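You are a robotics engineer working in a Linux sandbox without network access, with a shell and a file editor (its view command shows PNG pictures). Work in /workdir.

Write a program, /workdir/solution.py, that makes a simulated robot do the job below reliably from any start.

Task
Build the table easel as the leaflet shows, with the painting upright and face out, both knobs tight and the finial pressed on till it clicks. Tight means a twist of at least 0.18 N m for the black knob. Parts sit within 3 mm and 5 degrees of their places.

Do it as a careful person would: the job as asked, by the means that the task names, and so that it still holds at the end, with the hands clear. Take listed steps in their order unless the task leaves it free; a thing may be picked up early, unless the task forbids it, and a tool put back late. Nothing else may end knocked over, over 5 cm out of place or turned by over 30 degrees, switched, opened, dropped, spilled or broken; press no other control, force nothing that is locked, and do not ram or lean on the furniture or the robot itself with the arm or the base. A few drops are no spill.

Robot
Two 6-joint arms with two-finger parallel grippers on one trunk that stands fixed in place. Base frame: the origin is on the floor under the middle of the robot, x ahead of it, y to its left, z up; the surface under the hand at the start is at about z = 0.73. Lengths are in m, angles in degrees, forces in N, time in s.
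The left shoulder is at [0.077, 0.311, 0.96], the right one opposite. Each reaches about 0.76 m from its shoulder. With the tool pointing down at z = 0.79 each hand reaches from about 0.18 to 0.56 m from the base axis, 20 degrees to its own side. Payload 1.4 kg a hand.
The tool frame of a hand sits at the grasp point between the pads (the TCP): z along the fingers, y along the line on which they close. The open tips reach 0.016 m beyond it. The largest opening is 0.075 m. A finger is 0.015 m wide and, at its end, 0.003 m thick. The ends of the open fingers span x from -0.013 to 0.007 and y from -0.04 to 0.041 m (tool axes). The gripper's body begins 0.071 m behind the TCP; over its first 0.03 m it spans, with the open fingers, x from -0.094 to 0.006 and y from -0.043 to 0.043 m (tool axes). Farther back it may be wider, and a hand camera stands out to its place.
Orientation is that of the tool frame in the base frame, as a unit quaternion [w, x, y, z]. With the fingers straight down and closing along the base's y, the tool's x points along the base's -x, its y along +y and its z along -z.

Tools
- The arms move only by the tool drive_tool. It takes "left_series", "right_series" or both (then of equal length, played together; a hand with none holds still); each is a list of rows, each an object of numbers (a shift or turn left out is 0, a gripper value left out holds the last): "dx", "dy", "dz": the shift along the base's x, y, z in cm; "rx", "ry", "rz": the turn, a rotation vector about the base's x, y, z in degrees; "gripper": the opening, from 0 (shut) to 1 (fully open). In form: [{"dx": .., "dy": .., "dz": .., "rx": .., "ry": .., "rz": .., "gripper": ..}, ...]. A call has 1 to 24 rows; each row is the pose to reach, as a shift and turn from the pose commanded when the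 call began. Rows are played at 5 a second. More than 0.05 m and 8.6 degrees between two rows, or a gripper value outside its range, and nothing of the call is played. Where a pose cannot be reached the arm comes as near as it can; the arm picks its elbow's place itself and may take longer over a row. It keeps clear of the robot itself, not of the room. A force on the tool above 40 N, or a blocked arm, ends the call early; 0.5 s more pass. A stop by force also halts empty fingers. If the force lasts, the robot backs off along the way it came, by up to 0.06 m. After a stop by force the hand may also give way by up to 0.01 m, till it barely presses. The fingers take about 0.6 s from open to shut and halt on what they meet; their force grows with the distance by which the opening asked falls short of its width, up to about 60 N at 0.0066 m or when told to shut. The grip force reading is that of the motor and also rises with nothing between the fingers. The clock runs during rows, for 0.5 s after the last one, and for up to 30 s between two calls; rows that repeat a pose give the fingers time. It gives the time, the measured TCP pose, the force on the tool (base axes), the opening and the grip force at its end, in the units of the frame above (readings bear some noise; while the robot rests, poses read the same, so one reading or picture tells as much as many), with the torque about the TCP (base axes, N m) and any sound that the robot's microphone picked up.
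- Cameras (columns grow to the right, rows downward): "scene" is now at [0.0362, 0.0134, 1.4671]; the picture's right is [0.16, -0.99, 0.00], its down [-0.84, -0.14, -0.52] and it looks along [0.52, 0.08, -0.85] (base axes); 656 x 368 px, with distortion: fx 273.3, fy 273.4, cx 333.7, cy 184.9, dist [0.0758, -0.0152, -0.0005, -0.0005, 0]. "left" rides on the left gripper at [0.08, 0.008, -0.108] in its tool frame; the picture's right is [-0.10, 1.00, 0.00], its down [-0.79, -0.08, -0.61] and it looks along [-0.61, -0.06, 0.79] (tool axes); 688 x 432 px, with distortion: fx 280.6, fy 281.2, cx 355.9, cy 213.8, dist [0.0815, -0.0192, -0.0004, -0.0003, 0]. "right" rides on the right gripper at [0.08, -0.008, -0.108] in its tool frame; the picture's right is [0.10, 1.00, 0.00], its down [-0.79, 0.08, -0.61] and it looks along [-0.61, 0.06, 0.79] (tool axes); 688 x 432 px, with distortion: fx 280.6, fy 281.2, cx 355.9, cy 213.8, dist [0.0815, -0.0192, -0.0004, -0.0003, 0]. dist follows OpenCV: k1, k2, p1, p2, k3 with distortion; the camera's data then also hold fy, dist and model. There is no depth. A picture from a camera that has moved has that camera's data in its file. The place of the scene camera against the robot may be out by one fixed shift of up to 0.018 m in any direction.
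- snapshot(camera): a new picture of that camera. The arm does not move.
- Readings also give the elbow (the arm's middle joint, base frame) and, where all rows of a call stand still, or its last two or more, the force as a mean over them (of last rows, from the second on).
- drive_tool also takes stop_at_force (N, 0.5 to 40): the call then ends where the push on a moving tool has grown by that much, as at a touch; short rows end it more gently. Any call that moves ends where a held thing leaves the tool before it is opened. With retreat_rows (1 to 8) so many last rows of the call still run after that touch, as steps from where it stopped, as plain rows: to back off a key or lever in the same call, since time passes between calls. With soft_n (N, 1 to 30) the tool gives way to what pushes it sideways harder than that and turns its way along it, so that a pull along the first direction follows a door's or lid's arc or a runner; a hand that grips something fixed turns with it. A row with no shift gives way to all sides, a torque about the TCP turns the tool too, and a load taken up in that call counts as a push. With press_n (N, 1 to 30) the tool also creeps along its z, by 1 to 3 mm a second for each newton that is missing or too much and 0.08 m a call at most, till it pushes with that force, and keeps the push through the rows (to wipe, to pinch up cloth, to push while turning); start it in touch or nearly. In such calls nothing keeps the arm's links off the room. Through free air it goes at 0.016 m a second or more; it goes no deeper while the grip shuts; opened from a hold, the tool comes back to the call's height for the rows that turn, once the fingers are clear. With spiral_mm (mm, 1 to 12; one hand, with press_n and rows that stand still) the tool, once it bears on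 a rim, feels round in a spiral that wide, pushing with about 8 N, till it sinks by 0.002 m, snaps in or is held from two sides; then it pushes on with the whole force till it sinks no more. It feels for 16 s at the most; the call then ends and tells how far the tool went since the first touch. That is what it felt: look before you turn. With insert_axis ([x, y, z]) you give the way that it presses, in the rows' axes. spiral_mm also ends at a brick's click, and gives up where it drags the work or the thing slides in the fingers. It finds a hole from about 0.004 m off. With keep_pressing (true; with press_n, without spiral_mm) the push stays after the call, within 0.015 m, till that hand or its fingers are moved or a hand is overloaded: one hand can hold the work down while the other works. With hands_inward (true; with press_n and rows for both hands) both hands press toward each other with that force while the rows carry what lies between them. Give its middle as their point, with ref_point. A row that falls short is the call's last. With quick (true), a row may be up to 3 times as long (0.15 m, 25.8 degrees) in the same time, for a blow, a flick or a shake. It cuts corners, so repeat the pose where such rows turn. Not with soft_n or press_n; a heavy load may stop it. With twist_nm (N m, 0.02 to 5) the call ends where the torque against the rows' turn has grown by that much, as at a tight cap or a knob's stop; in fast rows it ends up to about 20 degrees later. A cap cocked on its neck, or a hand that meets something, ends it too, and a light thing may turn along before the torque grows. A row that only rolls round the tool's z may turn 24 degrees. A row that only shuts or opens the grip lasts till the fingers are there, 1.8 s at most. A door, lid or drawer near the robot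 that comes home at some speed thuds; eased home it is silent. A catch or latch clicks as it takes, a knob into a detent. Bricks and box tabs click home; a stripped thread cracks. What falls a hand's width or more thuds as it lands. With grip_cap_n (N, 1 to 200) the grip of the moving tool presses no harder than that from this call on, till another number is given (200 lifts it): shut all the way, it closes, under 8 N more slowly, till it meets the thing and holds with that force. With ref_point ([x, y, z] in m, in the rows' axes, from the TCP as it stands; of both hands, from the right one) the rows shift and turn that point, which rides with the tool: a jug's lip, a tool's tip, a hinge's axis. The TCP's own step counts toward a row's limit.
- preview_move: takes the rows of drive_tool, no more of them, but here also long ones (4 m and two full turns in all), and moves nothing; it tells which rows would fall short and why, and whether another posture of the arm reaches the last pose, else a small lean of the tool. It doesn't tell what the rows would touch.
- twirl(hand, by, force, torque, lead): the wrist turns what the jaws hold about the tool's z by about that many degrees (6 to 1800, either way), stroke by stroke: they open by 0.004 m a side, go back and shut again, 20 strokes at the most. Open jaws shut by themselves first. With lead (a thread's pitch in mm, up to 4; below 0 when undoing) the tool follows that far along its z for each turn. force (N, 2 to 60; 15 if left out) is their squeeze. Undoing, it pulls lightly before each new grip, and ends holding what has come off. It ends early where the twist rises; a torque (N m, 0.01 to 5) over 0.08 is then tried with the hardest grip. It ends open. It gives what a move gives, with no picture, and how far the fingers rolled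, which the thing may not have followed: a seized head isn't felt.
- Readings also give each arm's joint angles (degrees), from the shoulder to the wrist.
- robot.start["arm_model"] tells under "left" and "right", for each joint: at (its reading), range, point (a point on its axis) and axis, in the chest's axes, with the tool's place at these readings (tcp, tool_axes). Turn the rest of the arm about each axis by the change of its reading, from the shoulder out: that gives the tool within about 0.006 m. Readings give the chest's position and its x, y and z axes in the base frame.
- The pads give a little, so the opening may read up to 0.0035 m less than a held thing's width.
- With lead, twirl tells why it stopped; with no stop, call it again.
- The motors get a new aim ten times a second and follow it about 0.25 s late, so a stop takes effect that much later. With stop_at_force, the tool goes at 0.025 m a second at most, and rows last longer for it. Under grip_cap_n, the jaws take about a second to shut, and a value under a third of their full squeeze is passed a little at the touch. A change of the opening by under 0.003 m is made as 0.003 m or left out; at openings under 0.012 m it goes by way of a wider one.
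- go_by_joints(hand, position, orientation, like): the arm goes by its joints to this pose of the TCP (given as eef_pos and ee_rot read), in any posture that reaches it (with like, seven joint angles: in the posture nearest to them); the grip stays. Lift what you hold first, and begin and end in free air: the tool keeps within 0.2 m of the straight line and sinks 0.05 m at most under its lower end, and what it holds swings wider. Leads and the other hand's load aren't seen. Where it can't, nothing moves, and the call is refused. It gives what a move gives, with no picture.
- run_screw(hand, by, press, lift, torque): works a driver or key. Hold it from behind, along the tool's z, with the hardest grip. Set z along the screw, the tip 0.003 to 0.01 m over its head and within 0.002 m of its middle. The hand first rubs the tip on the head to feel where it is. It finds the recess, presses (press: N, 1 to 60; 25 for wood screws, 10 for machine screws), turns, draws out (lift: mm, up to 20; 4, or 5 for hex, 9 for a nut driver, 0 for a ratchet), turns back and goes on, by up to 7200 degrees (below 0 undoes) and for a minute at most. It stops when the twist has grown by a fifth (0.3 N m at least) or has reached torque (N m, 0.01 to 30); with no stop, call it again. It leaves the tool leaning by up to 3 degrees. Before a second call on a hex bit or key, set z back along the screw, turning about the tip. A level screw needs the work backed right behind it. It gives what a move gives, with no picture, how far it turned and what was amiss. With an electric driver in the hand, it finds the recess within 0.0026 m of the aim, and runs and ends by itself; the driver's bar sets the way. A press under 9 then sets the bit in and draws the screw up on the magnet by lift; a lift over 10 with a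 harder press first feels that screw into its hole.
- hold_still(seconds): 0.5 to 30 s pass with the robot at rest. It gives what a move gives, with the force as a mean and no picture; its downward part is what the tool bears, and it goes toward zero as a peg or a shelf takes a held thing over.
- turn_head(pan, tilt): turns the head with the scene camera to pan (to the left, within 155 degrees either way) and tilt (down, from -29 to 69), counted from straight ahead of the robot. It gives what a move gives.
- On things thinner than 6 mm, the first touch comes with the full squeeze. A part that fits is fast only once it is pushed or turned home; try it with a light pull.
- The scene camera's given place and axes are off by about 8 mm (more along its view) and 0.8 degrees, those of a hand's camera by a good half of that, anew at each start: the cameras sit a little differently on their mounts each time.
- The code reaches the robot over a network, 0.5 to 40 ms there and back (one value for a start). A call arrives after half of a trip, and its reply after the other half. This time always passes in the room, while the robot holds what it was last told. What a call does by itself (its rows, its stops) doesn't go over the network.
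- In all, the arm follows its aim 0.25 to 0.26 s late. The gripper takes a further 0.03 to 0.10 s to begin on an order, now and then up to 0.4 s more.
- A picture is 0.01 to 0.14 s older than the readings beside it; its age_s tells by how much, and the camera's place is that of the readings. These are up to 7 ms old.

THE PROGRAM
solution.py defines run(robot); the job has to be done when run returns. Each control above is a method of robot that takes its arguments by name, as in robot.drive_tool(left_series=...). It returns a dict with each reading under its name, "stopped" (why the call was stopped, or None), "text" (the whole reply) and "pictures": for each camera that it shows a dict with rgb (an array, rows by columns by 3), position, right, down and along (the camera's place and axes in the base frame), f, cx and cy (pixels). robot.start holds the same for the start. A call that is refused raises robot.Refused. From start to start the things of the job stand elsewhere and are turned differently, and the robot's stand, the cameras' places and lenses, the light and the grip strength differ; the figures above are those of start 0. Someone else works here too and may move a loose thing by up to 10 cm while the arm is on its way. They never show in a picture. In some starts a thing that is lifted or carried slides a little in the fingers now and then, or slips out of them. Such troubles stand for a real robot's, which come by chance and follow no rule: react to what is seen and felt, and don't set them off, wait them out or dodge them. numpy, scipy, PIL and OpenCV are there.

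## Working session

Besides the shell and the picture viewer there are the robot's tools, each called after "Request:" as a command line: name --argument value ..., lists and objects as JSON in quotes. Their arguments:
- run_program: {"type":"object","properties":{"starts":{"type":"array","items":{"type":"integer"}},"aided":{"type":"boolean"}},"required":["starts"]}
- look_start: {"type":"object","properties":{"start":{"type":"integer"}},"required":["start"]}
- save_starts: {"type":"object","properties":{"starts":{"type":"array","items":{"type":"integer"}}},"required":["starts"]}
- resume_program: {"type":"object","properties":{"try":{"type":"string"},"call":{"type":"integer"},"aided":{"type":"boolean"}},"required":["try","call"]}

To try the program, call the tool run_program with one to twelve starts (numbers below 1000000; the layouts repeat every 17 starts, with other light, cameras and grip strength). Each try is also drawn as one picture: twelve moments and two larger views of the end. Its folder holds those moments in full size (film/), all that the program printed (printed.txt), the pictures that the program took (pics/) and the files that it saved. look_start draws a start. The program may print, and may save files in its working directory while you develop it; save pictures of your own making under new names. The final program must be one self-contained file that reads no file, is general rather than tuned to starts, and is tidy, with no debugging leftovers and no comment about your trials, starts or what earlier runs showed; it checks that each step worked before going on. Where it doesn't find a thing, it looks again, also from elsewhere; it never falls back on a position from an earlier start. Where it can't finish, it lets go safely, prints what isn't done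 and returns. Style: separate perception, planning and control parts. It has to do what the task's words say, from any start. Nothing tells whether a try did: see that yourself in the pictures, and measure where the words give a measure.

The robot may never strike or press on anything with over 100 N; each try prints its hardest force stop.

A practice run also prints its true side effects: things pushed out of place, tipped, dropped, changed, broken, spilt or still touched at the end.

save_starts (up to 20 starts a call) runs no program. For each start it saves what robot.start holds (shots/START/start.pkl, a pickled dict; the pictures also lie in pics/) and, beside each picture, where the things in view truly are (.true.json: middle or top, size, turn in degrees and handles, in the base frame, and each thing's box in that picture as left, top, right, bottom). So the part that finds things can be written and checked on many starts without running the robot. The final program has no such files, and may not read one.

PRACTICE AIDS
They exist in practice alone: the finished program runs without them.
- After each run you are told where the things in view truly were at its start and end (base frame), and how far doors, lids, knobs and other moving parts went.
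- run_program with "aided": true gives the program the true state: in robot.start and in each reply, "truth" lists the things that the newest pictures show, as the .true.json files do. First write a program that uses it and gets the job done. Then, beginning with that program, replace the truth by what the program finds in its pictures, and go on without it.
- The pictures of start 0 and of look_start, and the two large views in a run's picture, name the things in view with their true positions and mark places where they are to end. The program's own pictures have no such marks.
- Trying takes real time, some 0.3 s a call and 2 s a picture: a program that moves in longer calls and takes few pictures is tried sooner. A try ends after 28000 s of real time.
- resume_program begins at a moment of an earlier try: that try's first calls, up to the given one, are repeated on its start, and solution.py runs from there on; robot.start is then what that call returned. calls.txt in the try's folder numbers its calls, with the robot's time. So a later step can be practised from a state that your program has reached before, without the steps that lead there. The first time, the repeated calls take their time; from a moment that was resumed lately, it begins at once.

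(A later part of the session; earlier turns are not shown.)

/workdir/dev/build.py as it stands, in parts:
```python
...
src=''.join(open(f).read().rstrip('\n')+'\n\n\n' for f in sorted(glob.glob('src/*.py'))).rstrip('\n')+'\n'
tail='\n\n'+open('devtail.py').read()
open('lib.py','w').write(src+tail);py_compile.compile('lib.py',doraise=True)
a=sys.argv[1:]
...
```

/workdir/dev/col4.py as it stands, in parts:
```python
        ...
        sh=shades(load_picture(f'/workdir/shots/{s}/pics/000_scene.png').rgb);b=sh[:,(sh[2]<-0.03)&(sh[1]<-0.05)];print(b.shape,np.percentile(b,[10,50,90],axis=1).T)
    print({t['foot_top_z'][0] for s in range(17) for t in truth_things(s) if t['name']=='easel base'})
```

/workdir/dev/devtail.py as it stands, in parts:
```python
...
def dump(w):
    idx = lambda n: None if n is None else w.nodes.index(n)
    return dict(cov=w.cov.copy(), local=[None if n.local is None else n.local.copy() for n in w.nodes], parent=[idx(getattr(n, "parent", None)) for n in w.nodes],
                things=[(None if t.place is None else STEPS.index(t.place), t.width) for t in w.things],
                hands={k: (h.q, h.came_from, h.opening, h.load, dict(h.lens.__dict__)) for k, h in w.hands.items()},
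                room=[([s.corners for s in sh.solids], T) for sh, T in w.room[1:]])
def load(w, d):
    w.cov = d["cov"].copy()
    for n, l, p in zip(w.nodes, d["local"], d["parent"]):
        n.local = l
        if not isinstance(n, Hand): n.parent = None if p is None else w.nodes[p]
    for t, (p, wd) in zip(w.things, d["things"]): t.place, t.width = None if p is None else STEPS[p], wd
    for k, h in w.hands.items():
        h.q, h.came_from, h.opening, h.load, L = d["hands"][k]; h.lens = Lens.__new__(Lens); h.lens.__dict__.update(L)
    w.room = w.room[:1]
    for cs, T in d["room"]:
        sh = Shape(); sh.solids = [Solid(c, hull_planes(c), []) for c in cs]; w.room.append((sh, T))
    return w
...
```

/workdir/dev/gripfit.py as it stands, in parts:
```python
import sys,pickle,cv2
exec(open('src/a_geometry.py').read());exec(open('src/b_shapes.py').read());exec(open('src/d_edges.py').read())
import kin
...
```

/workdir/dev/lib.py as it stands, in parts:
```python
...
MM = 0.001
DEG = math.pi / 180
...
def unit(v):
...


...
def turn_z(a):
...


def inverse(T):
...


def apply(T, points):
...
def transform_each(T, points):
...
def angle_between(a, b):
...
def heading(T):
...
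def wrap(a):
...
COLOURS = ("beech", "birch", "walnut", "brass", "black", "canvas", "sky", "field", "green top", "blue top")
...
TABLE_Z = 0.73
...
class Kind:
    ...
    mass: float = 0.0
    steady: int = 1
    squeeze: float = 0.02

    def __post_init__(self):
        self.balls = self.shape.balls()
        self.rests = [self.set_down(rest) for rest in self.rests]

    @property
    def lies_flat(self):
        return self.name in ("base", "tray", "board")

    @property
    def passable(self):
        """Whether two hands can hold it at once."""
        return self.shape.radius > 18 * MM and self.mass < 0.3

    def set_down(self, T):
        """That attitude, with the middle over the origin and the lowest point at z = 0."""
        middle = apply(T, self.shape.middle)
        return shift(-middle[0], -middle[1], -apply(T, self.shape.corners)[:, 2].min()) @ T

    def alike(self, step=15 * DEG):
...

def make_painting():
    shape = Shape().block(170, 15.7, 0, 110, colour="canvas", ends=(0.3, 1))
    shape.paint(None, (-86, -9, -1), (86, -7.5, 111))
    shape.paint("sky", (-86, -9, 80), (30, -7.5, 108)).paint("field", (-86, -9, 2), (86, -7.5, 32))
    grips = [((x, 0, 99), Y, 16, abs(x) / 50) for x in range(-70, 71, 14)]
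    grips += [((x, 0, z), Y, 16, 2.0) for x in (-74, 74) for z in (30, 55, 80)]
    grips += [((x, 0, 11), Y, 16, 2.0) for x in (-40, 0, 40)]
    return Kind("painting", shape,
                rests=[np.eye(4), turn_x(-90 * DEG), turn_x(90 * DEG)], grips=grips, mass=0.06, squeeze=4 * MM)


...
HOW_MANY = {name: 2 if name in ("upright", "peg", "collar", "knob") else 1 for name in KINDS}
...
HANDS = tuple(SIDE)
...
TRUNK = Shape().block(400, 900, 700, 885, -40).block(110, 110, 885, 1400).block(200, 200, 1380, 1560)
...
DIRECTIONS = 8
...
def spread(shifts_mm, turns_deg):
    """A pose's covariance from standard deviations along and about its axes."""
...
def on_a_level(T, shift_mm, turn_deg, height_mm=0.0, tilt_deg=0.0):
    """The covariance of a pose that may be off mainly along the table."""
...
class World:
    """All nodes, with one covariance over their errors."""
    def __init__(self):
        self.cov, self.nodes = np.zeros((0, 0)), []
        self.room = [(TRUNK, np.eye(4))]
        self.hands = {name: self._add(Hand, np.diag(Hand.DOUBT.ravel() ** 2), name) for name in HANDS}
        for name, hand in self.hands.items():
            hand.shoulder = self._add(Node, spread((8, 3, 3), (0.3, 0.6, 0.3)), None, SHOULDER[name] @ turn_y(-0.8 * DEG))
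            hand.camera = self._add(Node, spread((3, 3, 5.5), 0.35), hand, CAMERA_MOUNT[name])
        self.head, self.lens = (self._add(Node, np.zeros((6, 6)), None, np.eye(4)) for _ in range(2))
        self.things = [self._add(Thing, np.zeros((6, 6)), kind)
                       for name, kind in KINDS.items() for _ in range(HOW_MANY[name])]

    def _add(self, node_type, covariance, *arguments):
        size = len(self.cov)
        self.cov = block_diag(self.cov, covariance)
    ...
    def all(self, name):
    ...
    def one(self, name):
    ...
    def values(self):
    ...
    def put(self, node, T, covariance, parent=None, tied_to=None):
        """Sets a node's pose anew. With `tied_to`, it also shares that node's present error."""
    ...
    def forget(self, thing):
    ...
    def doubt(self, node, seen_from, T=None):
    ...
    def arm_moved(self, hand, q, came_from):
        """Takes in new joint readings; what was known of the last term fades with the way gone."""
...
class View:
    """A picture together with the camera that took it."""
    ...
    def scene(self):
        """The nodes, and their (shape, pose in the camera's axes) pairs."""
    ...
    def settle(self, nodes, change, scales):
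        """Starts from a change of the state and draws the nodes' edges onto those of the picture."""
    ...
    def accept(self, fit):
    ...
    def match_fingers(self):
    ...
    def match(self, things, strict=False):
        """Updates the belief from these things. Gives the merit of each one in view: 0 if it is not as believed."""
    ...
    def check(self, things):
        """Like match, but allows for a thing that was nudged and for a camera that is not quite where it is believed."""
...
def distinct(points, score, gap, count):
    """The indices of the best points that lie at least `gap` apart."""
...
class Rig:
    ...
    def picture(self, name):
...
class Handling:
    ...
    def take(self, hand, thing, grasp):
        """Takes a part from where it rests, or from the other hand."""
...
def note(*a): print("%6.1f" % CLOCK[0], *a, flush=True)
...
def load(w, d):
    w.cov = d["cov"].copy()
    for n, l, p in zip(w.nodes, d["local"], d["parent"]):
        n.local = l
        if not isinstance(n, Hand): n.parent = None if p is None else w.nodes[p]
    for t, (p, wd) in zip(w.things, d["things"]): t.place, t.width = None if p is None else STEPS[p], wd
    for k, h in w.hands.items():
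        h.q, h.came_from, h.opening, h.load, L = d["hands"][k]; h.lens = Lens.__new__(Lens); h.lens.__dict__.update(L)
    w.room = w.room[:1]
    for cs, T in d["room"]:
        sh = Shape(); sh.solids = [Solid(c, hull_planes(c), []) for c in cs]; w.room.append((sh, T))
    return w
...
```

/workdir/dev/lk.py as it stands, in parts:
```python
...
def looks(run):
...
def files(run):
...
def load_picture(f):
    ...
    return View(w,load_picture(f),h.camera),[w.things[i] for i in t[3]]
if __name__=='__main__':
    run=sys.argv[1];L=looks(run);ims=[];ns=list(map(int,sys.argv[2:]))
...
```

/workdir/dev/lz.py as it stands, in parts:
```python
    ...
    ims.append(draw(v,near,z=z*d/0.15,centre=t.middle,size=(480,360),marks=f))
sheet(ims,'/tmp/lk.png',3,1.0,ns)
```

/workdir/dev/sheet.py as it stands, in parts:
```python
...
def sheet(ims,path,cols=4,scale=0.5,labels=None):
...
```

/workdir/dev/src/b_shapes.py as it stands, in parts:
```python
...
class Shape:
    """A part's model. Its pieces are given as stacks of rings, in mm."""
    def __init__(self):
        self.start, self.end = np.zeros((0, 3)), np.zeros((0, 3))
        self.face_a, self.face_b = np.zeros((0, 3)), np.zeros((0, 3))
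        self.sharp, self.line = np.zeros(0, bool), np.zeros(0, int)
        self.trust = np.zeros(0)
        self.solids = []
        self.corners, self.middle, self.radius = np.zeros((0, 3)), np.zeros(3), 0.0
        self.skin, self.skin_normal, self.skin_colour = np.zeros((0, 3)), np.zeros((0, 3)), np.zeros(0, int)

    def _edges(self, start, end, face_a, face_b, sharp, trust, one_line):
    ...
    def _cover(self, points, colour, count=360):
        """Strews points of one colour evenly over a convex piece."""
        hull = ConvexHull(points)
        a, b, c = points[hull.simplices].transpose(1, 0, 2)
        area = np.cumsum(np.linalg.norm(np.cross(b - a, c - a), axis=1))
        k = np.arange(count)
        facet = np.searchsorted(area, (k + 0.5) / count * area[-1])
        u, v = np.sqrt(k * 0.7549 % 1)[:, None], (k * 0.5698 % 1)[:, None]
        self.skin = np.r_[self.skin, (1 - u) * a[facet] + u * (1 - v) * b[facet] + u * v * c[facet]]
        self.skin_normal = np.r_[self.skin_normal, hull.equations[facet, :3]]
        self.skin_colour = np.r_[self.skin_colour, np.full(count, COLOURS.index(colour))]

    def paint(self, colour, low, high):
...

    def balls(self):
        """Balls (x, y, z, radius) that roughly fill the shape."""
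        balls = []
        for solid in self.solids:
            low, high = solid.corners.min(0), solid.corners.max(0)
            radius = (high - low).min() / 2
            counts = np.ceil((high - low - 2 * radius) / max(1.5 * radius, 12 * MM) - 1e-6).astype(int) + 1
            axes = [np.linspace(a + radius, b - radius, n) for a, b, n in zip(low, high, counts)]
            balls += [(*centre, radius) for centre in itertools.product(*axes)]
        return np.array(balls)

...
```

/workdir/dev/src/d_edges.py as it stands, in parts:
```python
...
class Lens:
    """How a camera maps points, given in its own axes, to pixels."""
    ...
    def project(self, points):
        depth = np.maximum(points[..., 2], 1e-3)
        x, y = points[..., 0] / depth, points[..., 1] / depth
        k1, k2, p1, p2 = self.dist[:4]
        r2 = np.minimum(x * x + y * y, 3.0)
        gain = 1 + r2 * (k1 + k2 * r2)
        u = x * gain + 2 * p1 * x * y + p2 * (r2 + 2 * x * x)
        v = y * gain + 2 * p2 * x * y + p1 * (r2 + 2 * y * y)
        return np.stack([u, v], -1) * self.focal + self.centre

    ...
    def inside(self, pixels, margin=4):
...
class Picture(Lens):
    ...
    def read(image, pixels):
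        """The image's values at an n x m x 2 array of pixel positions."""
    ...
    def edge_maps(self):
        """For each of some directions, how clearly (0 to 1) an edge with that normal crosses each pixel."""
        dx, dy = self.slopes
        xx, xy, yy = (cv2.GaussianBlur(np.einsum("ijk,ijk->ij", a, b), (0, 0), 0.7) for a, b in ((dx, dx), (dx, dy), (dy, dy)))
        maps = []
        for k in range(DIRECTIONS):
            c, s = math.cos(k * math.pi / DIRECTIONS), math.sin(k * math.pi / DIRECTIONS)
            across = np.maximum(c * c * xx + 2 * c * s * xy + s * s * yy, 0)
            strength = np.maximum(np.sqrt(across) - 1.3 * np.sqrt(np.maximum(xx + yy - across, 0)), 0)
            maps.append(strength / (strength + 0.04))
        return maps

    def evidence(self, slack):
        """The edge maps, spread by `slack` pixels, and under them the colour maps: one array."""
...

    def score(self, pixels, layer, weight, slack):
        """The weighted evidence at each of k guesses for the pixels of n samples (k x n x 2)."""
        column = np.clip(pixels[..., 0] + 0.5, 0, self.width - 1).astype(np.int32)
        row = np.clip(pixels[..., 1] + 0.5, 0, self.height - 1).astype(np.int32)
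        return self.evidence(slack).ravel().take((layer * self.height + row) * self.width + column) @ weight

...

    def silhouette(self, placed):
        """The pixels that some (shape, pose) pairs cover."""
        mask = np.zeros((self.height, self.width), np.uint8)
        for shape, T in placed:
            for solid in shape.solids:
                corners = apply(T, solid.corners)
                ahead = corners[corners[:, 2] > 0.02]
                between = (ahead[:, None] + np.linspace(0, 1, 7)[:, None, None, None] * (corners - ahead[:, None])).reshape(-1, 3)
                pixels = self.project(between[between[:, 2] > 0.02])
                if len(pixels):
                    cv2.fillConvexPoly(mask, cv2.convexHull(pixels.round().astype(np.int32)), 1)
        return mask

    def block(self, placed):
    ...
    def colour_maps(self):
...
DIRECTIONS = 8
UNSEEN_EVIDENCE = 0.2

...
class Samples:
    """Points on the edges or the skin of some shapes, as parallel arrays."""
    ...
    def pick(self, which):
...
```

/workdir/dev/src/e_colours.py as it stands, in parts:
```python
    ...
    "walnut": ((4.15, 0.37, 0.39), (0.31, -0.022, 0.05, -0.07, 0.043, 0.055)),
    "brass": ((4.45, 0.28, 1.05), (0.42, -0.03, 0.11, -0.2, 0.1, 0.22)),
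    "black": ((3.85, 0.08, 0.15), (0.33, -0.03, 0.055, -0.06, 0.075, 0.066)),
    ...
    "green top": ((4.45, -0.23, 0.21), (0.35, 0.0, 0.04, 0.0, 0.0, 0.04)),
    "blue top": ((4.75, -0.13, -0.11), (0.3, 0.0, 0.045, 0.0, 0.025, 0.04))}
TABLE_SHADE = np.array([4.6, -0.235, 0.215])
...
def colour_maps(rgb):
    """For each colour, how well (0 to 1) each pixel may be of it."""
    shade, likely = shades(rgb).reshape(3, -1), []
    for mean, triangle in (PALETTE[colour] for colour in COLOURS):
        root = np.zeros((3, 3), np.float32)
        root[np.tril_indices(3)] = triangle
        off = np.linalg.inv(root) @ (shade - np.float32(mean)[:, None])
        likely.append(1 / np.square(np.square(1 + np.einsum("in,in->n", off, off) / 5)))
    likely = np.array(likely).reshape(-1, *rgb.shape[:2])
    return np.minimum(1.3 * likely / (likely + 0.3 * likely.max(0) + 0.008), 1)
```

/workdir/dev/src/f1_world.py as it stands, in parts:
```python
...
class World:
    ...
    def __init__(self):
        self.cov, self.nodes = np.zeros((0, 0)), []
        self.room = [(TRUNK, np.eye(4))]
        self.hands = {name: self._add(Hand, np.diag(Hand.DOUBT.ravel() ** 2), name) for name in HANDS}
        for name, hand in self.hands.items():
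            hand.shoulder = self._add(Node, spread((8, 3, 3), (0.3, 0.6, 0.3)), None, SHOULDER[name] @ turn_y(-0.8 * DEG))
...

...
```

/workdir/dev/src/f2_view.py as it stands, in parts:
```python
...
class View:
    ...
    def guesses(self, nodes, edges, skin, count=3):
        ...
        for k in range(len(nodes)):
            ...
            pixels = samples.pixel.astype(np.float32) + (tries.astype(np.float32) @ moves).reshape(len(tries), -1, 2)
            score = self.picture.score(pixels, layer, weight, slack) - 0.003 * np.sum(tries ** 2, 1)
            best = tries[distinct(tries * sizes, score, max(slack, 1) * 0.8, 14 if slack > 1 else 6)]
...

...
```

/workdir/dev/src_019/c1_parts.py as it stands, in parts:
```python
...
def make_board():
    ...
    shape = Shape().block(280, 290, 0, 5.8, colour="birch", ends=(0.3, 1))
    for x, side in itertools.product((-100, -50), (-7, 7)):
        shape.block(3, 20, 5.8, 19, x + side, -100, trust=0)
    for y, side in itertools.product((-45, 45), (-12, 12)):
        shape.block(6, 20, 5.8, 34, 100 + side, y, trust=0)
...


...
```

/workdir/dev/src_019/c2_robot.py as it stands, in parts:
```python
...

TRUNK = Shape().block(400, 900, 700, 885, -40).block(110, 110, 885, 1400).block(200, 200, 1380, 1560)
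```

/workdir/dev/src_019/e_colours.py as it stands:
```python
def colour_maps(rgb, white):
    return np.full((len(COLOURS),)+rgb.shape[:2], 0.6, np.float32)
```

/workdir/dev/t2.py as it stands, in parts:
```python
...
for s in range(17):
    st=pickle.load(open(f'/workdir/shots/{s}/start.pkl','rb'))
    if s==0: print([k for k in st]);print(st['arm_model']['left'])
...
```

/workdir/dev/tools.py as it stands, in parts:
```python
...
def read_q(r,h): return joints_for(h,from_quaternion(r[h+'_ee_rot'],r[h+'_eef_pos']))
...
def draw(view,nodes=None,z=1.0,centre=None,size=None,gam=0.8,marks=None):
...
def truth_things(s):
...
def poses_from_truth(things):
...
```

View /tmp/a.png

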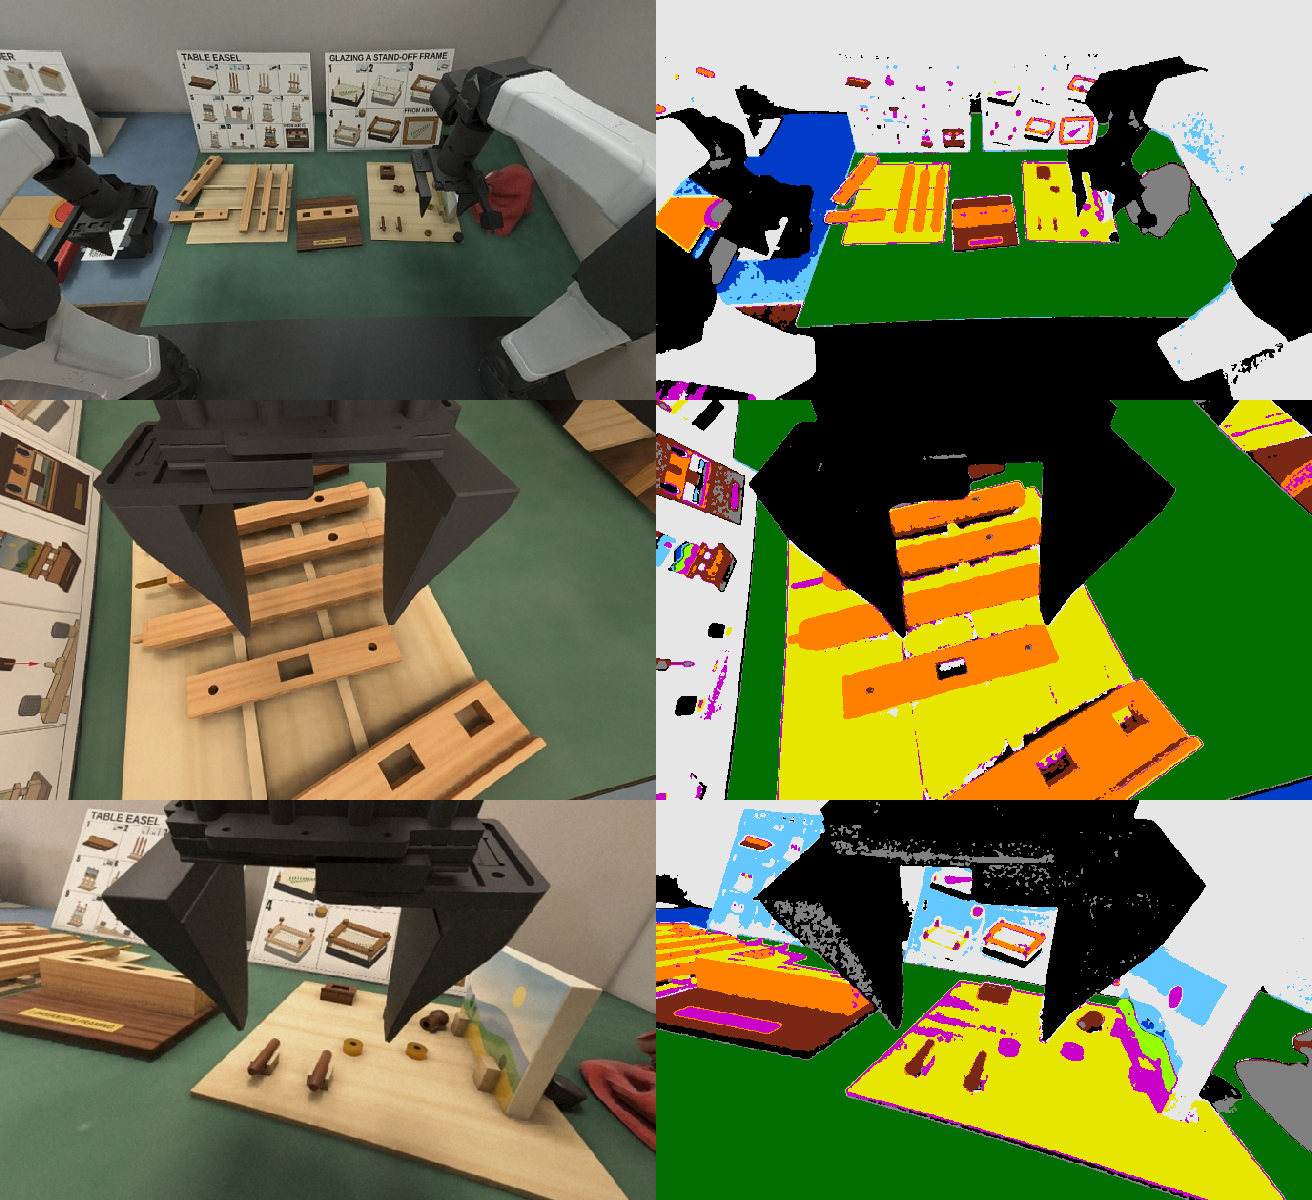

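```bash
cd /workdir/dev; python - <<'E'
p='src/e_colours.py';s=open(p).read()
s=s.replace('(0.42, -0.03, 0.11, -0.2, 0.1, 0.22)','(0.42, -0.03, 0.1, -0.14, 0.07, 0.17)').replace('(4.75, -0.13, -0.11), (0.3, 0.0, 0.045, 0.0, 0.025, 0.04)','(4.8, -0.115, -0.07), (0.3, 0.0, 0.035, 0.0, 0.02, 0.03)')
s=s.replace('"""For each colour, how well (0 to 1) each pixel may be of it."""','"""For each colour, how well (0 to 255) each pixel may be of it."""')
s=s.replace('return np.minimum(1.3 * likely / (likely + 0.3 * likely.max(0) + 0.008), 1)','return np.minimum(330 * likely / (likely + 0.3 * likely.max(0) + 0.008), 255).astype(np.uint8)')
open(p,'w').write(s)
p='src/d_edges.py';s=open(p).read()
s=s.replace('how clearly (0 to 1) an edge','how clearly (0 to 255) an edge').replace('maps.append(strength / (strength + 0.04))','maps.append((255 * strength / (strength + 0.04)).astype(np.uint8))')
s=s.replace('UNSEEN_EVIDENCE = 0.2','UNSEEN_EVIDENCE = 51')
a=s.index('    def score(');b=s.index('    def silhouette(')
s=s[:a]+'''    def index_of(self, pixels):
        """The place of each pixel in a flattened map; those outside go to the border."""
        column = np.clip(pixels[..., 0] + 0.5, 0, self.width - 1).astype(np.int32)
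        return np.clip(pixels[..., 1] + 0.5, 0, self.height - 1).astype(np.int32) * self.width + column

    def evidence_at(self, index, layer, slack):
        return self.evidence(slack).ravel().take(layer * (self.height * self.width) + index) * np.float32(1 / 255)

    def colour_agreement(self, skin):
        return self.colour_maps.reshape(len(COLOURS), -1)[skin.colour, self.index_of(skin.pixel)] / 255

'''+s[b:]
s=s.replace('''        depth = np.maximum(points[..., 2], 1e-3)
        x, y = points[..., 0] / depth, points[..., 1] / depth
        k1, k2, p1, p2 = self.dist[:4]''','''        depth = np.maximum(points[..., 2], 1e-3)
        x, y = points[..., 0] / depth, points[..., 1] / depth
        k1, k2, p1, p2 = self.dist[:4].tolist()''').replace('return np.stack([u, v], -1) * self.focal + self.centre','return np.stack([u, v], -1) * self.focal.astype(u.dtype) + self.centre.astype(u.dtype)')
open(p,'w').write(s)
p='src/f2_view.py';s=open(p).read()
s=s.replace('score = self.picture.score(pixels, layer, weight, slack) - 0.003','score = self.picture.evidence_at(self.picture.index_of(pixels), layer, slack) @ weight - 0.003')
open(p,'w').write(s)
p='src/c1_parts.py';s=open(p).read()
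s=s.replace('''    for x, side in itertools.product((-100, -50), (-7, 7)):
        shape.block(3, 20, 5.8, 19, x + side, -100, trust=0)
''','''    for x, (side, width, top) in itertools.product((-100, -50), ((-7, 3, 19), (0, 11, 14), (7, 3, 19))):
        shape.block(width, 20, 5.8, top, x + side, -100, trust=0)
''')
open(p,'w').write(s)
E
cat > src/g_finder.py <<'E'
# ======================================================================
# Perception, part 5: finding parts in several pictures at once
# ======================================================================

WORK_AREA = np.array([[0.14, -0.8], [0.8, 0.7]])


@functools.cache
def probes_of(shape):
    """Points along all edges of a shape and on its skin, in an order in which any first few are spread evenly."""
    length = np.linalg.norm(shape.end - shape.start, axis=1)
    count = np.ceil(length / max(4 * MM, shape.radius / 12)).astype(int) * (shape.trust > 0)
    edge = np.repeat(np.arange(len(count)), count)
    along = (np.arange(len(edge)) - np.repeat(np.cumsum(count) - count, count) + 0.5) / count[edge]
    run = (shape.end - shape.start)[edge]
    edges = dict(point=shape.start[edge] + run * along[:, None], run=run * (shape.trust[edge] / count[edge])[:, None],
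                 face_a=shape.face_a[edge], face_b=shape.face_b[edge], sharp=shape.sharp[edge], owner=edge)
    areas = [ConvexHull(points).area for points in shape.skin.reshape(-1, SKIN_POINTS, 3)]
    skin = dict(point=shape.skin, normal=shape.skin_normal * np.repeat(areas, SKIN_POINTS)[:, None], owner=shape.skin_colour)
    edges, skin = (Samples(**{key: value.astype(np.float32) if value.dtype == float else value for key, value in columns.items()})
                   for columns in (edges, skin))
    return (samples.pick(np.argsort(np.arange(len(samples)) * 0.618034 % 1)) for samples in (edges, skin.pick(skin.owner >= 0))).__iter__().__reduce__ if False else tuple(
        samples.pick(np.argsort(np.arange(len(samples)) * 0.618034 % 1)) for samples in (edges, skin.pick(skin.owner >= 0)))
E
grep -n "count=360" src/*.py
```

```text
src/b_shapes.py:58:    def _cover(self, points, colour, count=360):
```

```bash
cd /workdir/dev; python - <<'E'
p='src/b_shapes.py';s=open(p).read()
s=s.replace('''        self.skin_normal = np.r_[self.skin_normal, hull.equations[facet, :3]]
''','''        self.skin_normal = np.r_[self.skin_normal, hull.equations[facet, :3]]
        self.skin_area = np.r_[self.skin_area, np.full(count, hull.area / count)]
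''').replace('''        self.skin, self.skin_normal, self.skin_colour = np.zeros((0, 3)), np.zeros((0, 3)), np.zeros(0, int)
''','''        self.skin, self.skin_normal = np.zeros((0, 3)), np.zeros((0, 3))
        self.skin_area, self.skin_colour = np.zeros(0), np.zeros(0, int)
''').replace('''    def balls(self):''','''    @property
    def main_colours(self):
        painted = self.skin_colour >= 0
        areas = np.bincount(self.skin_colour[painted], self.skin_area[painted])
        return np.flatnonzero(areas > 0.08 * areas.sum())

    def balls(self):''')
open(p,'w').write(s)
E
cat > src/g_finder.py <<'E'
# ======================================================================
# Perception, part 5: finding parts in several pictures at once
# ======================================================================

WORK_AREA = np.array([[0.14, -0.8], [0.8, 0.7]])


def in_work_area(points):
    return np.all((points[..., :2] > WORK_AREA[0]) & (points[..., :2] < WORK_AREA[1]), axis=-1)


def grown(mask, pixels):
    return cv2.dilate(mask.astype(np.uint8), np.ones((2 * pixels + 1,) * 2)) > 0


@functools.cache
def probes_of(shape, most):
    """So many points along a shape's edges, and half as many on its skin."""
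    run = shape.end - shape.start
    length = np.cumsum(np.linalg.norm(run, axis=1) * shape.trust)
    edge = np.searchsorted(length, (np.arange(most) + 0.5) / most * length[-1])
    point = shape.start[edge] + run[edge] * (np.arange(most) * 0.618 % 1)[:, None]
    edges = Samples(point=point, run=unit(run[edge]) * length[-1] / most, face_a=shape.face_a[edge], face_b=shape.face_b[edge])
    area = np.cumsum(shape.skin_area * (shape.skin_colour >= 0))
    spot = np.searchsorted(area, (np.arange(most // 2) + 0.5) / (most // 2) * area[-1])
    skin = Samples(point=shape.skin[spot], normal=shape.skin_normal[spot])
    for samples in (edges, skin):
        samples.__dict__ = {key: values.T.astype(np.float32) for key, values in samples.__dict__.items()}
    edges.sharp, skin.colour = shape.sharp[edge], shape.skin_colour[spot]
    return edges, skin


class Shot:
    """A picture that is kept for searching, with its camera's pose against a thing that lies still."""

    def __init__(self, view, anchor):
        self.picture, self.anchor, self.local = view.picture, anchor, inverse(anchor.pose) @ view.pose
        self.from_afar = view.camera is view.world.head
        arms = [pair for node, pair in zip(*view.scene()) if isinstance(node, Hand)]
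        self.unseen = grown(self.picture.silhouette(arms), 4) | grown(self.cover([(TRUNK, np.eye(4))]), 2)
        self.unseen[[0, -1]] = self.unseen[:, [0, -1]] = True
        self.open = ~self.unseen

    @property
    def pose(self):
        return self.anchor.pose @ self.local

    def cover(self, placed):
        back = inverse(self.pose)
        return self.picture.silhouette([(shape, back @ T) for shape, T in placed])

    def claim(self, things):
        """Leaves open only those pixels that show no arm and none of these things."""
        self.open = ~self.unseen & ~grown(self.cover([(thing.shape, thing.pose) for thing in things]), 1)

    def spots(self, shape, count, random):
        """Rays through open pixels of a shape's colours, mostly from patches that are not much larger than it."""
        colour = self.picture.colour_maps[shape.main_colours].max(0) / np.float32(255)
        size = round(4 * shape.radius * self.picture.focal[0] / (1.3 * (self.pose[2, 3] - TABLE_Z)))
        chance = np.cumsum((colour > 0.6) * self.open * (1.05 - cv2.blur(colour, (size, size))) ** 3, dtype=float)
        row, column = np.divmod(np.searchsorted(chance, random.random(count) * chance[-1]), self.picture.width)
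        return self.picture.rays(np.c_[column, row]) @ self.pose[:3, :3].T

    def likeness(self, shape, poses, slack, most):
        """For each pose, how much of the shape is in view, and how well (0 to 1) it agrees with the picture."""
        picture, (edges, skin), T = self.picture, probes_of(shape, most), inverse(self.pose) @ poses
        middle = T[:, :3] @ np.r_[shape.middle, 1]
        some = np.flatnonzero((middle[:, 2] > 0.05) & picture.inside(picture.project(middle), -30))
        R, t = T[some, :3, :3].astype(np.float32), T[some, :3, 3:].astype(np.float32)
        eye = -np.sum(R * t, 1)

        def placed(samples):
            point = R @ samples.point + t
            index = picture.index_of(picture.project(point.transpose(0, 2, 1)))
            return point, index, self.open.take(index)

        def facing(samples, normal):
            return eye @ normal - np.sum(samples.point * normal, 0)

        point, index, seen = placed(edges)
        a, b, run = facing(edges, edges.face_a) > 0, facing(edges, edges.face_b) > 0, R @ edges.run
        depth = np.maximum(point[:, 2], 0.02)
        du, dv = ((run[:, k] - point[:, k] * run[:, 2] / depth) / depth for k in (0, 1))
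        length = np.hypot(du, dv) * (seen & ((a != b) | (a & edges.sharp))) * np.float32(picture.focal[0] / 4)
        layer = np.rint(np.arctan2(-du, dv) * np.float32(DIRECTIONS / math.pi)).astype(np.int32) % DIRECTIONS
        edge_share = np.sum(length * picture.evidence_at(index, layer, slack), 1) / (length.sum(1) + 0.5)
        _, index, seen = placed(skin)
        area = np.maximum(facing(skin, skin.normal), 0) * seen
        colour_share = np.sum(area * picture.evidence_at(index, DIRECTIONS + skin.colour, slack // 2), 1) / (area.sum(1) + 0.1)
        amount, merit = np.zeros((2, len(poses)))
        amount[some], merit[some] = length.sum(1), 0.55 * edge_share + 0.45 * colour_share
        return amount, merit


class Ground:
    """The height of the table and of the flat things on it."""

    CELL = 1.5 * MM

    def __init__(self, things):
        self.heights = np.full(self.cells(WORK_AREA[1])[::-1] + 1, TABLE_Z, np.float32)
        pieces = [apply(thing.pose, solid.corners) for thing in things for solid in thing.shape.solids]
        for corners in sorted(pieces, key=lambda corners: corners[:, 2].max()):
            cv2.fillConvexPoly(self.heights, cv2.convexHull(self.cells(corners)), corners[:, 2].max())
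        self.heights = cv2.erode(self.heights, np.ones((3, 3)))

    def cells(self, points):
        return np.rint((np.clip(points[..., :2], *WORK_AREA) - WORK_AREA[0]) / self.CELL).astype(np.int32)

    def gaps(self, shape, poses):
        """How far the shape is above the ground at each pose."""
        points = np.r_[shape.corners, probes_of(shape, 240)[0].point.T] @ poses[:, :3, :3].transpose(0, 2, 1) + poses[:, None, :3, 3]
        cells = self.cells(points)
        return np.min(points[..., 2] - self.heights[cells[..., 1], cells[..., 0]], 1)


@dataclass(eq=False)
class Sighting:
    pose: np.ndarray
    merit: float
    close_views: int


class Search:
    """Breeds guesses at where a part lies. Each is a row: its middle, its heading, two tilts, and on which side it rests."""

    # Per round: the slack in pixels, the step in pixels, how many guesses breed, and how many points are probed.
    ROUNDS = ((4, 8, 50, 90), (4, 5, 40, 90), (4, 4, 24, 150), (2, 2.5, 16, 150), (2, 2, 12, 240),
              (0, 1.2, 8, 240), (0, 0.8, 5, 360), (0, 0.5, 4, 360))

    def __init__(self, kind, shots, ground, random):
        self.kind, self.shape, self.shots, self.ground, self.random = kind, kind.shape, shots, ground, random
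        self.rests = np.array(kind.rests)
        self.heights = self.rests[:, 2] @ np.r_[self.shape.middle, 1]
        self.extents = np.array([np.ptp(apply(rest, self.shape.corners), axis=0) / 2 for rest in kind.rests])
        self.pixel = min(1.25 * (shot.pose[2, 3] - TABLE_Z) / shot.picture.focal[0] for shot in shots)

    def poses(self, guesses):
        turns = (Rotation.from_rotvec(guesses[:, 3:4] * Z) * Rotation.from_rotvec(guesses[:, 4:7] * (1, 1, 0))).as_matrix()
        T = self.rests[guesses[:, 6].astype(int)]
        T[:, :3, :3] = turns @ T[:, :3, :3]
        T[:, :3, 3] = guesses[:, :3] - T[:, :3, :3] @ self.shape.middle
        return T

    def any_rest(self, count):
        return self.random.integers(len(self.rests), size=count) * (self.random.random(count) < 0.7)

    def first_guesses(self, shot, count):
        """Each puts some point of the part, resting in some way, onto a pixel of its colour."""
        rays = shot.spots(self.shape, count, self.random)
        guesses = np.zeros((count, 7))
        guesses[:, 3], guesses[:, 6] = self.random.uniform(0, 2 * math.pi, count), self.any_rest(count)
        guesses[:, 2] = TABLE_Z + self.heights[guesses[:, 6].astype(int)]
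        guesses[:, 2] += self.random.choice((0, 6 * MM, 14 * MM), count) * (not self.kind.lies_flat)
        skin = self.shape.skin[np.isin(self.shape.skin_colour, self.shape.main_colours)]
        spot = transform_each(self.poses(guesses), self.random.choice(skin, count))
        hit = shot.pose[:3, 3] + rays * (spot[:, 2:] - shot.pose[2, 3]) / np.minimum(rays[:, 2:], -0.05)
        guesses[:, :2] = hit[:, :2] - spot[:, :2]
        return guesses[in_work_area(guesses)]

    def offspring(self, parents, step, count):
        random, children = self.random, parents[np.arange(count) % len(parents)]
        x, y, z = self.extents[children[:, 6].astype(int)].T
        change = step * random.standard_t(3, (count, 6)) * (random.random((count, 6)) < 0.6)
        change[:, :3] *= np.c_[np.maximum(x / y / 4, 1), np.maximum(y / x / 4, 1), np.full(count, 0.5)]
        change[:, 3:] = np.clip(change[:, 3:] / np.c_[np.hypot(x, y), np.hypot(y, z), np.hypot(x, z)], -0.6, 0.6)
        along = (change[:, 0] + 1j * change[:, 1]) * np.exp(1j * children[:, 3])
        change[:, 0], change[:, 1] = along.real, along.imag
        children[:, :6] += change * ((1, 1, 0, 1, 0, 0) if self.kind.lies_flat else 1)
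        children[:, 4:6] = np.clip(children[:, 4:6], -0.7, 0.7) * (random.random((count, 1)) < 0.75)
        turned = np.flatnonzero(random.random(count) < 0.12)
        children[turned, 3] += random.choice((0, 1, 2, 2, 2, 3), len(turned)) * math.pi / 2
        children[turned[::2], 6] = self.any_rest(len(turned[::2]))
        if not self.kind.lies_flat:
            dropped = np.flatnonzero(random.random(count) < 0.5)
            children[dropped, 2] -= self.ground.gaps(self.shape, self.poses(children[dropped]))
        return np.r_[parents, children[in_work_area(children)]]

    def judge(self, guesses, slack, most):
        """Each guess's score, and its amount and merit in each shot. Level parts that touch the ground are the likeliest."""
        poses = self.poses(guesses)
        amount, merit = np.transpose([shot.likeness(self.shape, poses, slack, most) for shot in self.shots], (1, 0, 2))
        oddness = 0.02 * np.minimum(np.hypot(guesses[:, 4], guesses[:, 5]) / (6 * DEG), 1)
        if slack < 4 and not self.kind.lies_flat:
            oddness += 0.06 * np.minimum(np.abs(self.ground.gaps(self.shape, poses)) / (8 * MM), 1)
        return np.sum(np.sqrt(amount) * (merit - oddness - 0.3 - 0.03 * slack), 0), amount, merit

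    def run(self):
        """The likeliest poses, best first."""
        count = 4000 if self.shape.radius < 40 * MM else 9000
        guesses = np.concatenate([self.first_guesses(shot, count // len(self.shots)) for shot in self.shots])
        if not len(guesses):
            return []
        score = self.judge(guesses, 4, 48)[0]
        for slack, step, breeders, most in self.ROUNDS:
            apart = 1.5 * max(step, 2) * self.pixel
            ends = self.poses(guesses)[:, :3, 2 if self.kind.is_round else 0] * self.shape.radius / 2
            parents = guesses[distinct(np.c_[guesses[:, :3], ends, guesses[:, 6]], score, apart, breeders)]
            guesses = self.offspring(parents, step * self.pixel, 700)
            score, amount, merit = self.judge(guesses, slack, most)
        close = (amount > 6) & (merit > 0.4) & ~np.array([[shot.from_afar] for shot in self.shots])
        merit = np.sum(amount * merit, 0) / (amount.sum(0) + 1)
        best = distinct(guesses[:, :3], score, 15 * MM, 3)
        return [Sighting(T, merit[k], close[:, k].sum()) for k, T in zip(best, self.poses(guesses[best]))]
E
python build.py
cat > fd1.py <<'E'
from lk import *
def scene_world(start):
    w=World()
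    for h in HANDS:
        w.arm_moved(w.hands[h],read_q(start,h),np.zeros(6));w.hands[h].lens=Lens(start['pictures'][h])
    P=Picture(start['pictures']['scene']);w.put(w.head,P.stated_pose,spread((10,10,13),0.6));return w,View(w,P,w.head)
class Room: pose=np.eye(4)
if __name__=='__main__':
  for s in map(int,sys.argv[1:]):
    st=pickle.load(open(f'/workdir/shots/{s}/start.pkl','rb'));w,v=scene_world(st);sh=Shot(v,Room);tr=dict(poses_from_truth(truth_things(s)));t0=time.time();o=f'{s}'
    for n in('base','board','tray'):
        t=w.one(n);sh.claim([x for x in w.things if x.known]);r=Search(t.kind,[sh],None,np.random.default_rng(0)).run();w.put(t,r[0].pose,on_a_level(r[0].pose,20,2))
        m=min((k for k in(['base'] if n=='base' else['tray','board'])),key=lambda k:np.linalg.norm(tr[k][:3,3]-t.pose[:3,3]))
        o+=f" | {m} {r[0].merit:.2f}/{r[1].merit if len(r)>1 else 0:.2f} {((t.pose-tr[m])[:2,3]*1e3).round()} {wrap(heading(t.pose)-heading(tr[m]))/DEG:.0f}"
    print(o,'%.1fs'%(time.time()-t0))
E
python fd1.py $(seq 0 16)
```

```text
2902 linesTraceback (most recent call last):
  File "/workdir/dev/fd1.py", line 12, in <module>
    t=w.one(n);sh.claim([x for x in w.things if x.known]);r=Search(t.kind,[sh],None,np.random.default_rng(0)).run();w.put(t,r[0].pose,on_a_level(r[0].pose,20,2))
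                                                                                                                            ~^^^
IndexError: list index out of range
```

```bash
cd /workdir/dev; python - <<'E'
p='src/c2_robot.py';s=open(p).read()
s=s.replace("TRUNK = Shape().block(400, 900, 700, 885, -40).block(110, 110, 885, 1400).block(200, 200, 1380, 1560)","MOUNT = Shape().block(400, 900, 700, 885, -40)\nTRUNK = Shape().block(110, 110, 885, 1400).block(200, 200, 1380, 1560)")
open(p,'w').write(s)
p='src/f1_world.py';s=open(p).read()
s=s.replace("self.room = [(TRUNK, np.eye(4))]","self.room = [(MOUNT, np.eye(4)), (TRUNK, np.eye(4))]")
open(p,'w').write(s)
p='src/g_finder.py';s=open(p).read()
s=s.replace("self.cover([(TRUNK, np.eye(4))])","self.cover([(MOUNT, np.eye(4))])")
open(p,'w').write(s)
p='devtail.py';s=open(p).read()
s=s.replace("""                room=[([s.corners for s in sh.solids], T) for sh, T in w.room[1:]])""","""                fast=[t.fast for t in w.things], clutter=getattr(getattr(w, "clutter", None), "heights", None))""")
a=s.index("    w.room = w.room[:1]");b=s.index("    return w\nclass Proxy")
s=s[:a]+'''    for t, f in zip(w.things, d.get("fast", ())): t.fast = f
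    if d.get("clutter") is not None: w.clutter = Clutter(d["clutter"])
'''+s[b:]
open(p,'w').write(s)
E
python build.py; python fd1.py $(seq 0 16)
```

```text
2903 lines
0 | base 0.65/0.00 [-8. -5.] -1 | board 0.74/0.00 [-11.  -3.] 180 | tray 0.54/0.00 [-6. -6.] -0 0.5s
1 | base 0.62/0.00 [  2. -27.] -0 | board 0.82/0.00 [  3. -30.] -90 | tray 0.53/0.00 [  4. -35.] -179 0.4s
2 | base 0.66/0.00 [ 14. -11.] -2 | board 0.74/0.00 [ 13. -14.] -91 | tray 0.57/0.00 [ 23. -16.] 89 0.4s
3 | base 0.67/0.00 [15. 10.] 0 | board 0.74/0.00 [10.  5.] 179 | tray 0.60/0.00 [23. 28.] 90 0.4s
4 | base 0.67/0.00 [19. 10.] -0 | board 0.82/0.00 [18.  9.] -0 | tray 0.56/0.53 [29. 29.] -2 0.4s
5 | base 0.67/0.00 [-4. -8.] -1 | board 0.72/0.00 [ -9. -13.] 179 | tray 0.58/0.56 [ 2. -7.] -1 0.4s
6 | base 0.73/0.00 [11. -2.] -2 | board 0.73/0.00 [ 9. -2.] 179 | tray 0.60/0.60 [ 18. -17.] -89 0.4s
7 | base 0.65/0.00 [ 8. -9.] -1 | board 0.74/0.00 [  1. -13.] 179 | tray 0.58/0.00 [12. -9.] -1 0.4s
8 | base 0.67/0.00 [10.  5.] -1 | board 0.81/0.00 [14.  6.] 1 | tray 0.57/0.00 [13. 24.] 92 0.4s
9 | base 0.64/0.00 [-1.  7.] 1 | board 0.70/0.00 [-2. 10.] -180 | tray 0.60/0.00 [1. 2.] -1 0.4s
10 | base 0.66/0.00 [-14.   4.] -1 | board 0.83/0.00 [-18.   0.] -90 | tray 0.60/0.00 [-8.  0.] 179 0.4s
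11 | base 0.67/0.00 [2. 6.] 1 | board 0.83/0.00 [-1.  3.] -89 | tray 0.56/0.00 [0. 3.] 180 0.4s
12 | base 0.68/0.00 [ 11. -23.] -2 | board 0.81/0.00 [  6. -24.] -0 | tray 0.62/0.00 [ 18. -22.] -1 0.4s
13 | base 0.64/0.00 [-7.  7.] 1 | board 0.73/0.00 [-7.  5.] 180 | tray 0.58/0.00 [-8.  9.] -1 0.4s
14 | base 0.66/0.00 [28.  4.] -1 | board 0.79/0.00 [28.  5.] -1 | tray 0.56/0.00 [30.  7.] 1 0.4s
15 | base 0.65/0.00 [-8. -9.] 1 | board 0.74/0.00 [ -2. -12.] -178 | tray 0.54/0.52 [ -8. -12.] 89 0.4s
16 | base 0.65/0.00 [-5. -4.] 2 | board 0.78/0.00 [ -9. -12.] 88 | tray 0.55/0.00 [-4. -7.] 88 0.4s
```

```bash
cd /workdir/dev; cat >> src/g_finder.py <<'E'


class Finder:
    """Gathers shots, and puts the things that it finds in them into the belief."""

    def __init__(self, world):
        self.world, self.shots, self.random = world, [], np.random.default_rng(0)

    def keep(self, view, found):
        """Keeps a view, in which some things were found as believed."""
        anchors = [thing for thing in found if found[thing] and thing.kind.lies_flat]
        self.shots.append(Shot(view, min(anchors, default=self.world.origin,
                                         key=lambda thing: np.trace(self.world.doubt(thing, self.world.lens)))))

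    def sightings(self, kind):
        known = [thing for thing in self.world.things if thing.known]
        for shot in self.shots:
            shot.claim([thing for thing in known if not thing.kind.lies_flat
                        or np.isin(thing.shape.main_colours, kind.shape.main_colours).any()])
        ground = Ground([thing for thing in known if thing.kind.lies_flat])
        return Search(kind, self.shots, ground, self.random).run() if self.shots else []

    def find_boards(self, view):
        """Finds the tray and the board, which face the robot. They look alike, but the tray bears beech parts."""
        boards, beech = [self.world.one("tray"), self.world.one("board")], view.picture.colour_maps[COLOURS.index("beech")]
        for thing in boards:
            self.world.forget(thing)
        for thing in boards:
            best = next(iter(self.sightings(thing.kind)), None)
            if best is None or best.merit < 0.45:
                self.world.forget(boards[0])
                return
            self.world.put(thing, best.pose @ turn_z(-wrap(4 * heading(best.pose)) / 4 * 0 - round(heading(best.pose) / (math.pi / 2) + 1) * math.pi / 2), np.zeros((6, 6)))
        poses = sorted((thing.pose for thing in boards), key=lambda T: -beech[self.shots[-1].cover([(boards[0].shape, T)]) > 0].mean())
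        for thing, T in zip(boards, poses):
            self.world.put(thing, T, on_a_level(T, 20, 2, 0.3, 0.05))

    def find(self, thing):
        """Puts a thing where the shots clearly show it; otherwise gives the places at which it may be."""
        sightings = self.sightings(thing.kind)
        note("  find", thing.kind.name, [(s.pose[:3, 3].round(3).tolist(), round(s.merit, 2), int(s.close_views)) for s in sightings])  # DEV
        for sighting in sightings[:1]:
            if sighting.merit > 0.55 and sighting.close_views >= 2:
                T = sighting.pose
                anchor = min((shot.anchor for shot in self.shots if not shot.from_afar), key=lambda node: np.linalg.norm(node.pose[:3, 3] - T[:3, 3]))
                tilt = min(4, 0.07 / thing.shape.radius)
                self.world.put(thing, T, on_a_level(T, 1.2, 1.5 * tilt, 1.0, tilt), thing.parent, anchor)
                return []
        return [apply(sighting.pose, thing.shape.middle) for sighting in sightings if sighting.merit > 0.35]
E
python - <<'E'
p='src/g_finder.py';s=open(p).read()
s=s.replace("best.pose @ turn_z(-wrap(4 * heading(best.pose)) / 4 * 0 - round(heading(best.pose) / (math.pi / 2) + 1) * math.pi / 2), np.zeros((6, 6)))","best.pose @ turn_z(-90 * DEG * round(heading(best.pose) / (90 * DEG) + 1)), np.zeros((6, 6)))")
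open(p,'w').write(s)
p='src/f1_world.py';s=open(p).read()
s=s.replace("        self.things = [self._add(Thing","        self.things = [self._add(Thing").replace('''for _ in range(HOW_MANY[name])]

    def _add''','''for _ in range(HOW_MANY[name])]
        self.origin = self._add(Node, np.zeros((6, 6)), None, np.eye(4))

    def _add''')
open(p,'w').write(s)
p='devtail.py';s=open(p).read()
s=s.replace('''    w.cov = d["cov"].copy()''','''    n = len(d["cov"]); w.cov = np.zeros_like(w.cov); w.cov[:n, :n] = d["cov"]''')
open(p,'w').write(s)
E
python build.py
cat > fd2.py <<'E'
from fd1 import *
import lib
ORDER=("painting","ledge","mast","upright","rail","holder","knob","peg","finial","collar")
def compare(w,s):
    T=truth_things(s);o=[];b=next(t for t in T if t['name']=='easel base');off=w.one('base').middle-b['centre']
    for t in w.things:
        if t.kind.lies_flat: continue
        c=[x for x in T if NAMES.get(x['name'])==t.kind.name]
        if not t.known: o.append(t.kind.name+' MISSING');continue
        x=min(c,key=lambda x:np.linalg.norm(t.middle-x['centre']));d=(t.middle-x['centre']-off*(1,1,0))*1e3
        o.append('%s%s %.0f,%.0f,%.0f t%.0f/%d'%('!!' if np.linalg.norm(d)>5 else '',t.kind.name,*d,angle_between(t.pose[:3,2],Z)/DEG,x['tilt']))
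    print('  ',(off*1e3).round(),'; '.join(o))
def survey(run,count=8):
    s=int(run.split('start')[1]);st=pickle.load(open(f'/workdir/shots/{s}/start.pkl','rb'));w,v=scene_world(st);F=Finder(w);F.keep(v,{})
    b=w.one('base');T=F.sightings(b.kind)[0].pose;w.put(b,T,on_a_level(T,20,2,0.3,0.05));F.find_boards(v)
    flat=[t for t in w.things if t.known];v.accept(v.settle(flat,np.zeros(len(w.cov)),(3,2,1.5,1)));F.shots=[];F.keep(v,v.match(flat))
    L=looks(run);fs=files(run);ims=[];o=''
    for n in sorted(L)[:count]:
        for k,h in w.hands.items():
            q,cf,h.opening,_,_=L[n][2]['hands'][k];w.arm_moved(h,q,cf)
        h=w.hands[L[n][1]];v=View(w,load_picture(fs[n]),h.camera)
        if w.doubt(h.camera,h)[1,1]>(0.4*MM)**2: v.match_fingers()
        f=v.check([t for t in w.things if t.known and np.linalg.norm(t.middle-v.pose[:3,3])<0.4+t.shape.radius]);F.keep(v,f);ims.append(draw(v,marks=f,z=0.6))
        o+=' |'+' '.join('%s %.2f'%(t.kind.name[:2],m) for t,m in f.items())
    print(run,o);return w,F,ims,s
if __name__=='__main__':
  for run in sys.argv[1:]:
    w,F,ims,s=survey(run);t0=time.time()
    for n in ORDER:
        for t in w.all(n): F.find(t)
    compare(w,s);print('%.0f s'%(time.time()-t0));sheet(ims,'/tmp/lk.png',3,1.0)
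E
python fd2.py 021_start11
```

```text
2953 lines
021_start11  |tr 0.53 ba 0.63 |tr 0.62 |ba 0.85 tr 0.58 bo 0.65 |ba 0.75 tr 0.58 |bo 0.79 ba 0.79 |ba 0.87 bo 0.82 |ba 0.83 bo 0.76 |ba 0.86 bo 0.83
   0.0   find painting [([0.844, 0.274, 0.739], np.float64(0.51), 6)]
   0.0   find ledge [([0.557, 0.222, 0.745], np.float64(0.58), 6)]
   0.0   find mast [([0.459, 0.306, 0.754], np.float64(0.71), 5)]
   0.0   find upright [([0.491, 0.359, 0.754], np.float64(0.55), 5)]
   0.0   find upright [([0.459, 0.25, 0.753], np.float64(0.7), 3)]
   0.0   find rail [([0.643, 0.429, 0.752], np.float64(0.6), 4)]
   0.0   find holder [([0.698, -0.193, 0.75], np.float64(0.7), 3)]
   0.0   find knob [([0.643, -0.275, 0.751], np.float64(0.66), 3)]
   0.0   find knob [([0.277, 0.572, 0.744], np.float64(0.49), 1)]
   0.0   find peg [([0.492, -0.163, 0.749], np.float64(0.7), 7)]
   0.0   find peg [([0.492, -0.213, 0.749], np.float64(0.65), 5)]
   0.0   find finial [([0.631, -0.312, 0.745], np.float64(0.59), 5)]
   0.0   find collar [([0.488, 0.051, 0.743], np.float64(0.72), 7)]
   0.0   find collar [([0.569, -0.297, 0.741], np.float64(0.69), 6)]
   [10. -4. -1.] !!upright 29,122,0 t91/90; upright -2,1,1 t90/90; mast -2,1,1 t91/90; peg -1,-0,-0 t90/90; peg -0,-0,-0 t90/90; !!ledge -88,-227,2 t1/5; painting MISSING; holder 0,-1,-0 t180/180; !!rail 63,60,1 t4/0; !!collar -62,284,3 t44/0; collar -1,-1,1 t0/0; knob -2,-1,-0 t180/0; knob MISSING; finial -1,-1,0 t82/83
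9 s
```

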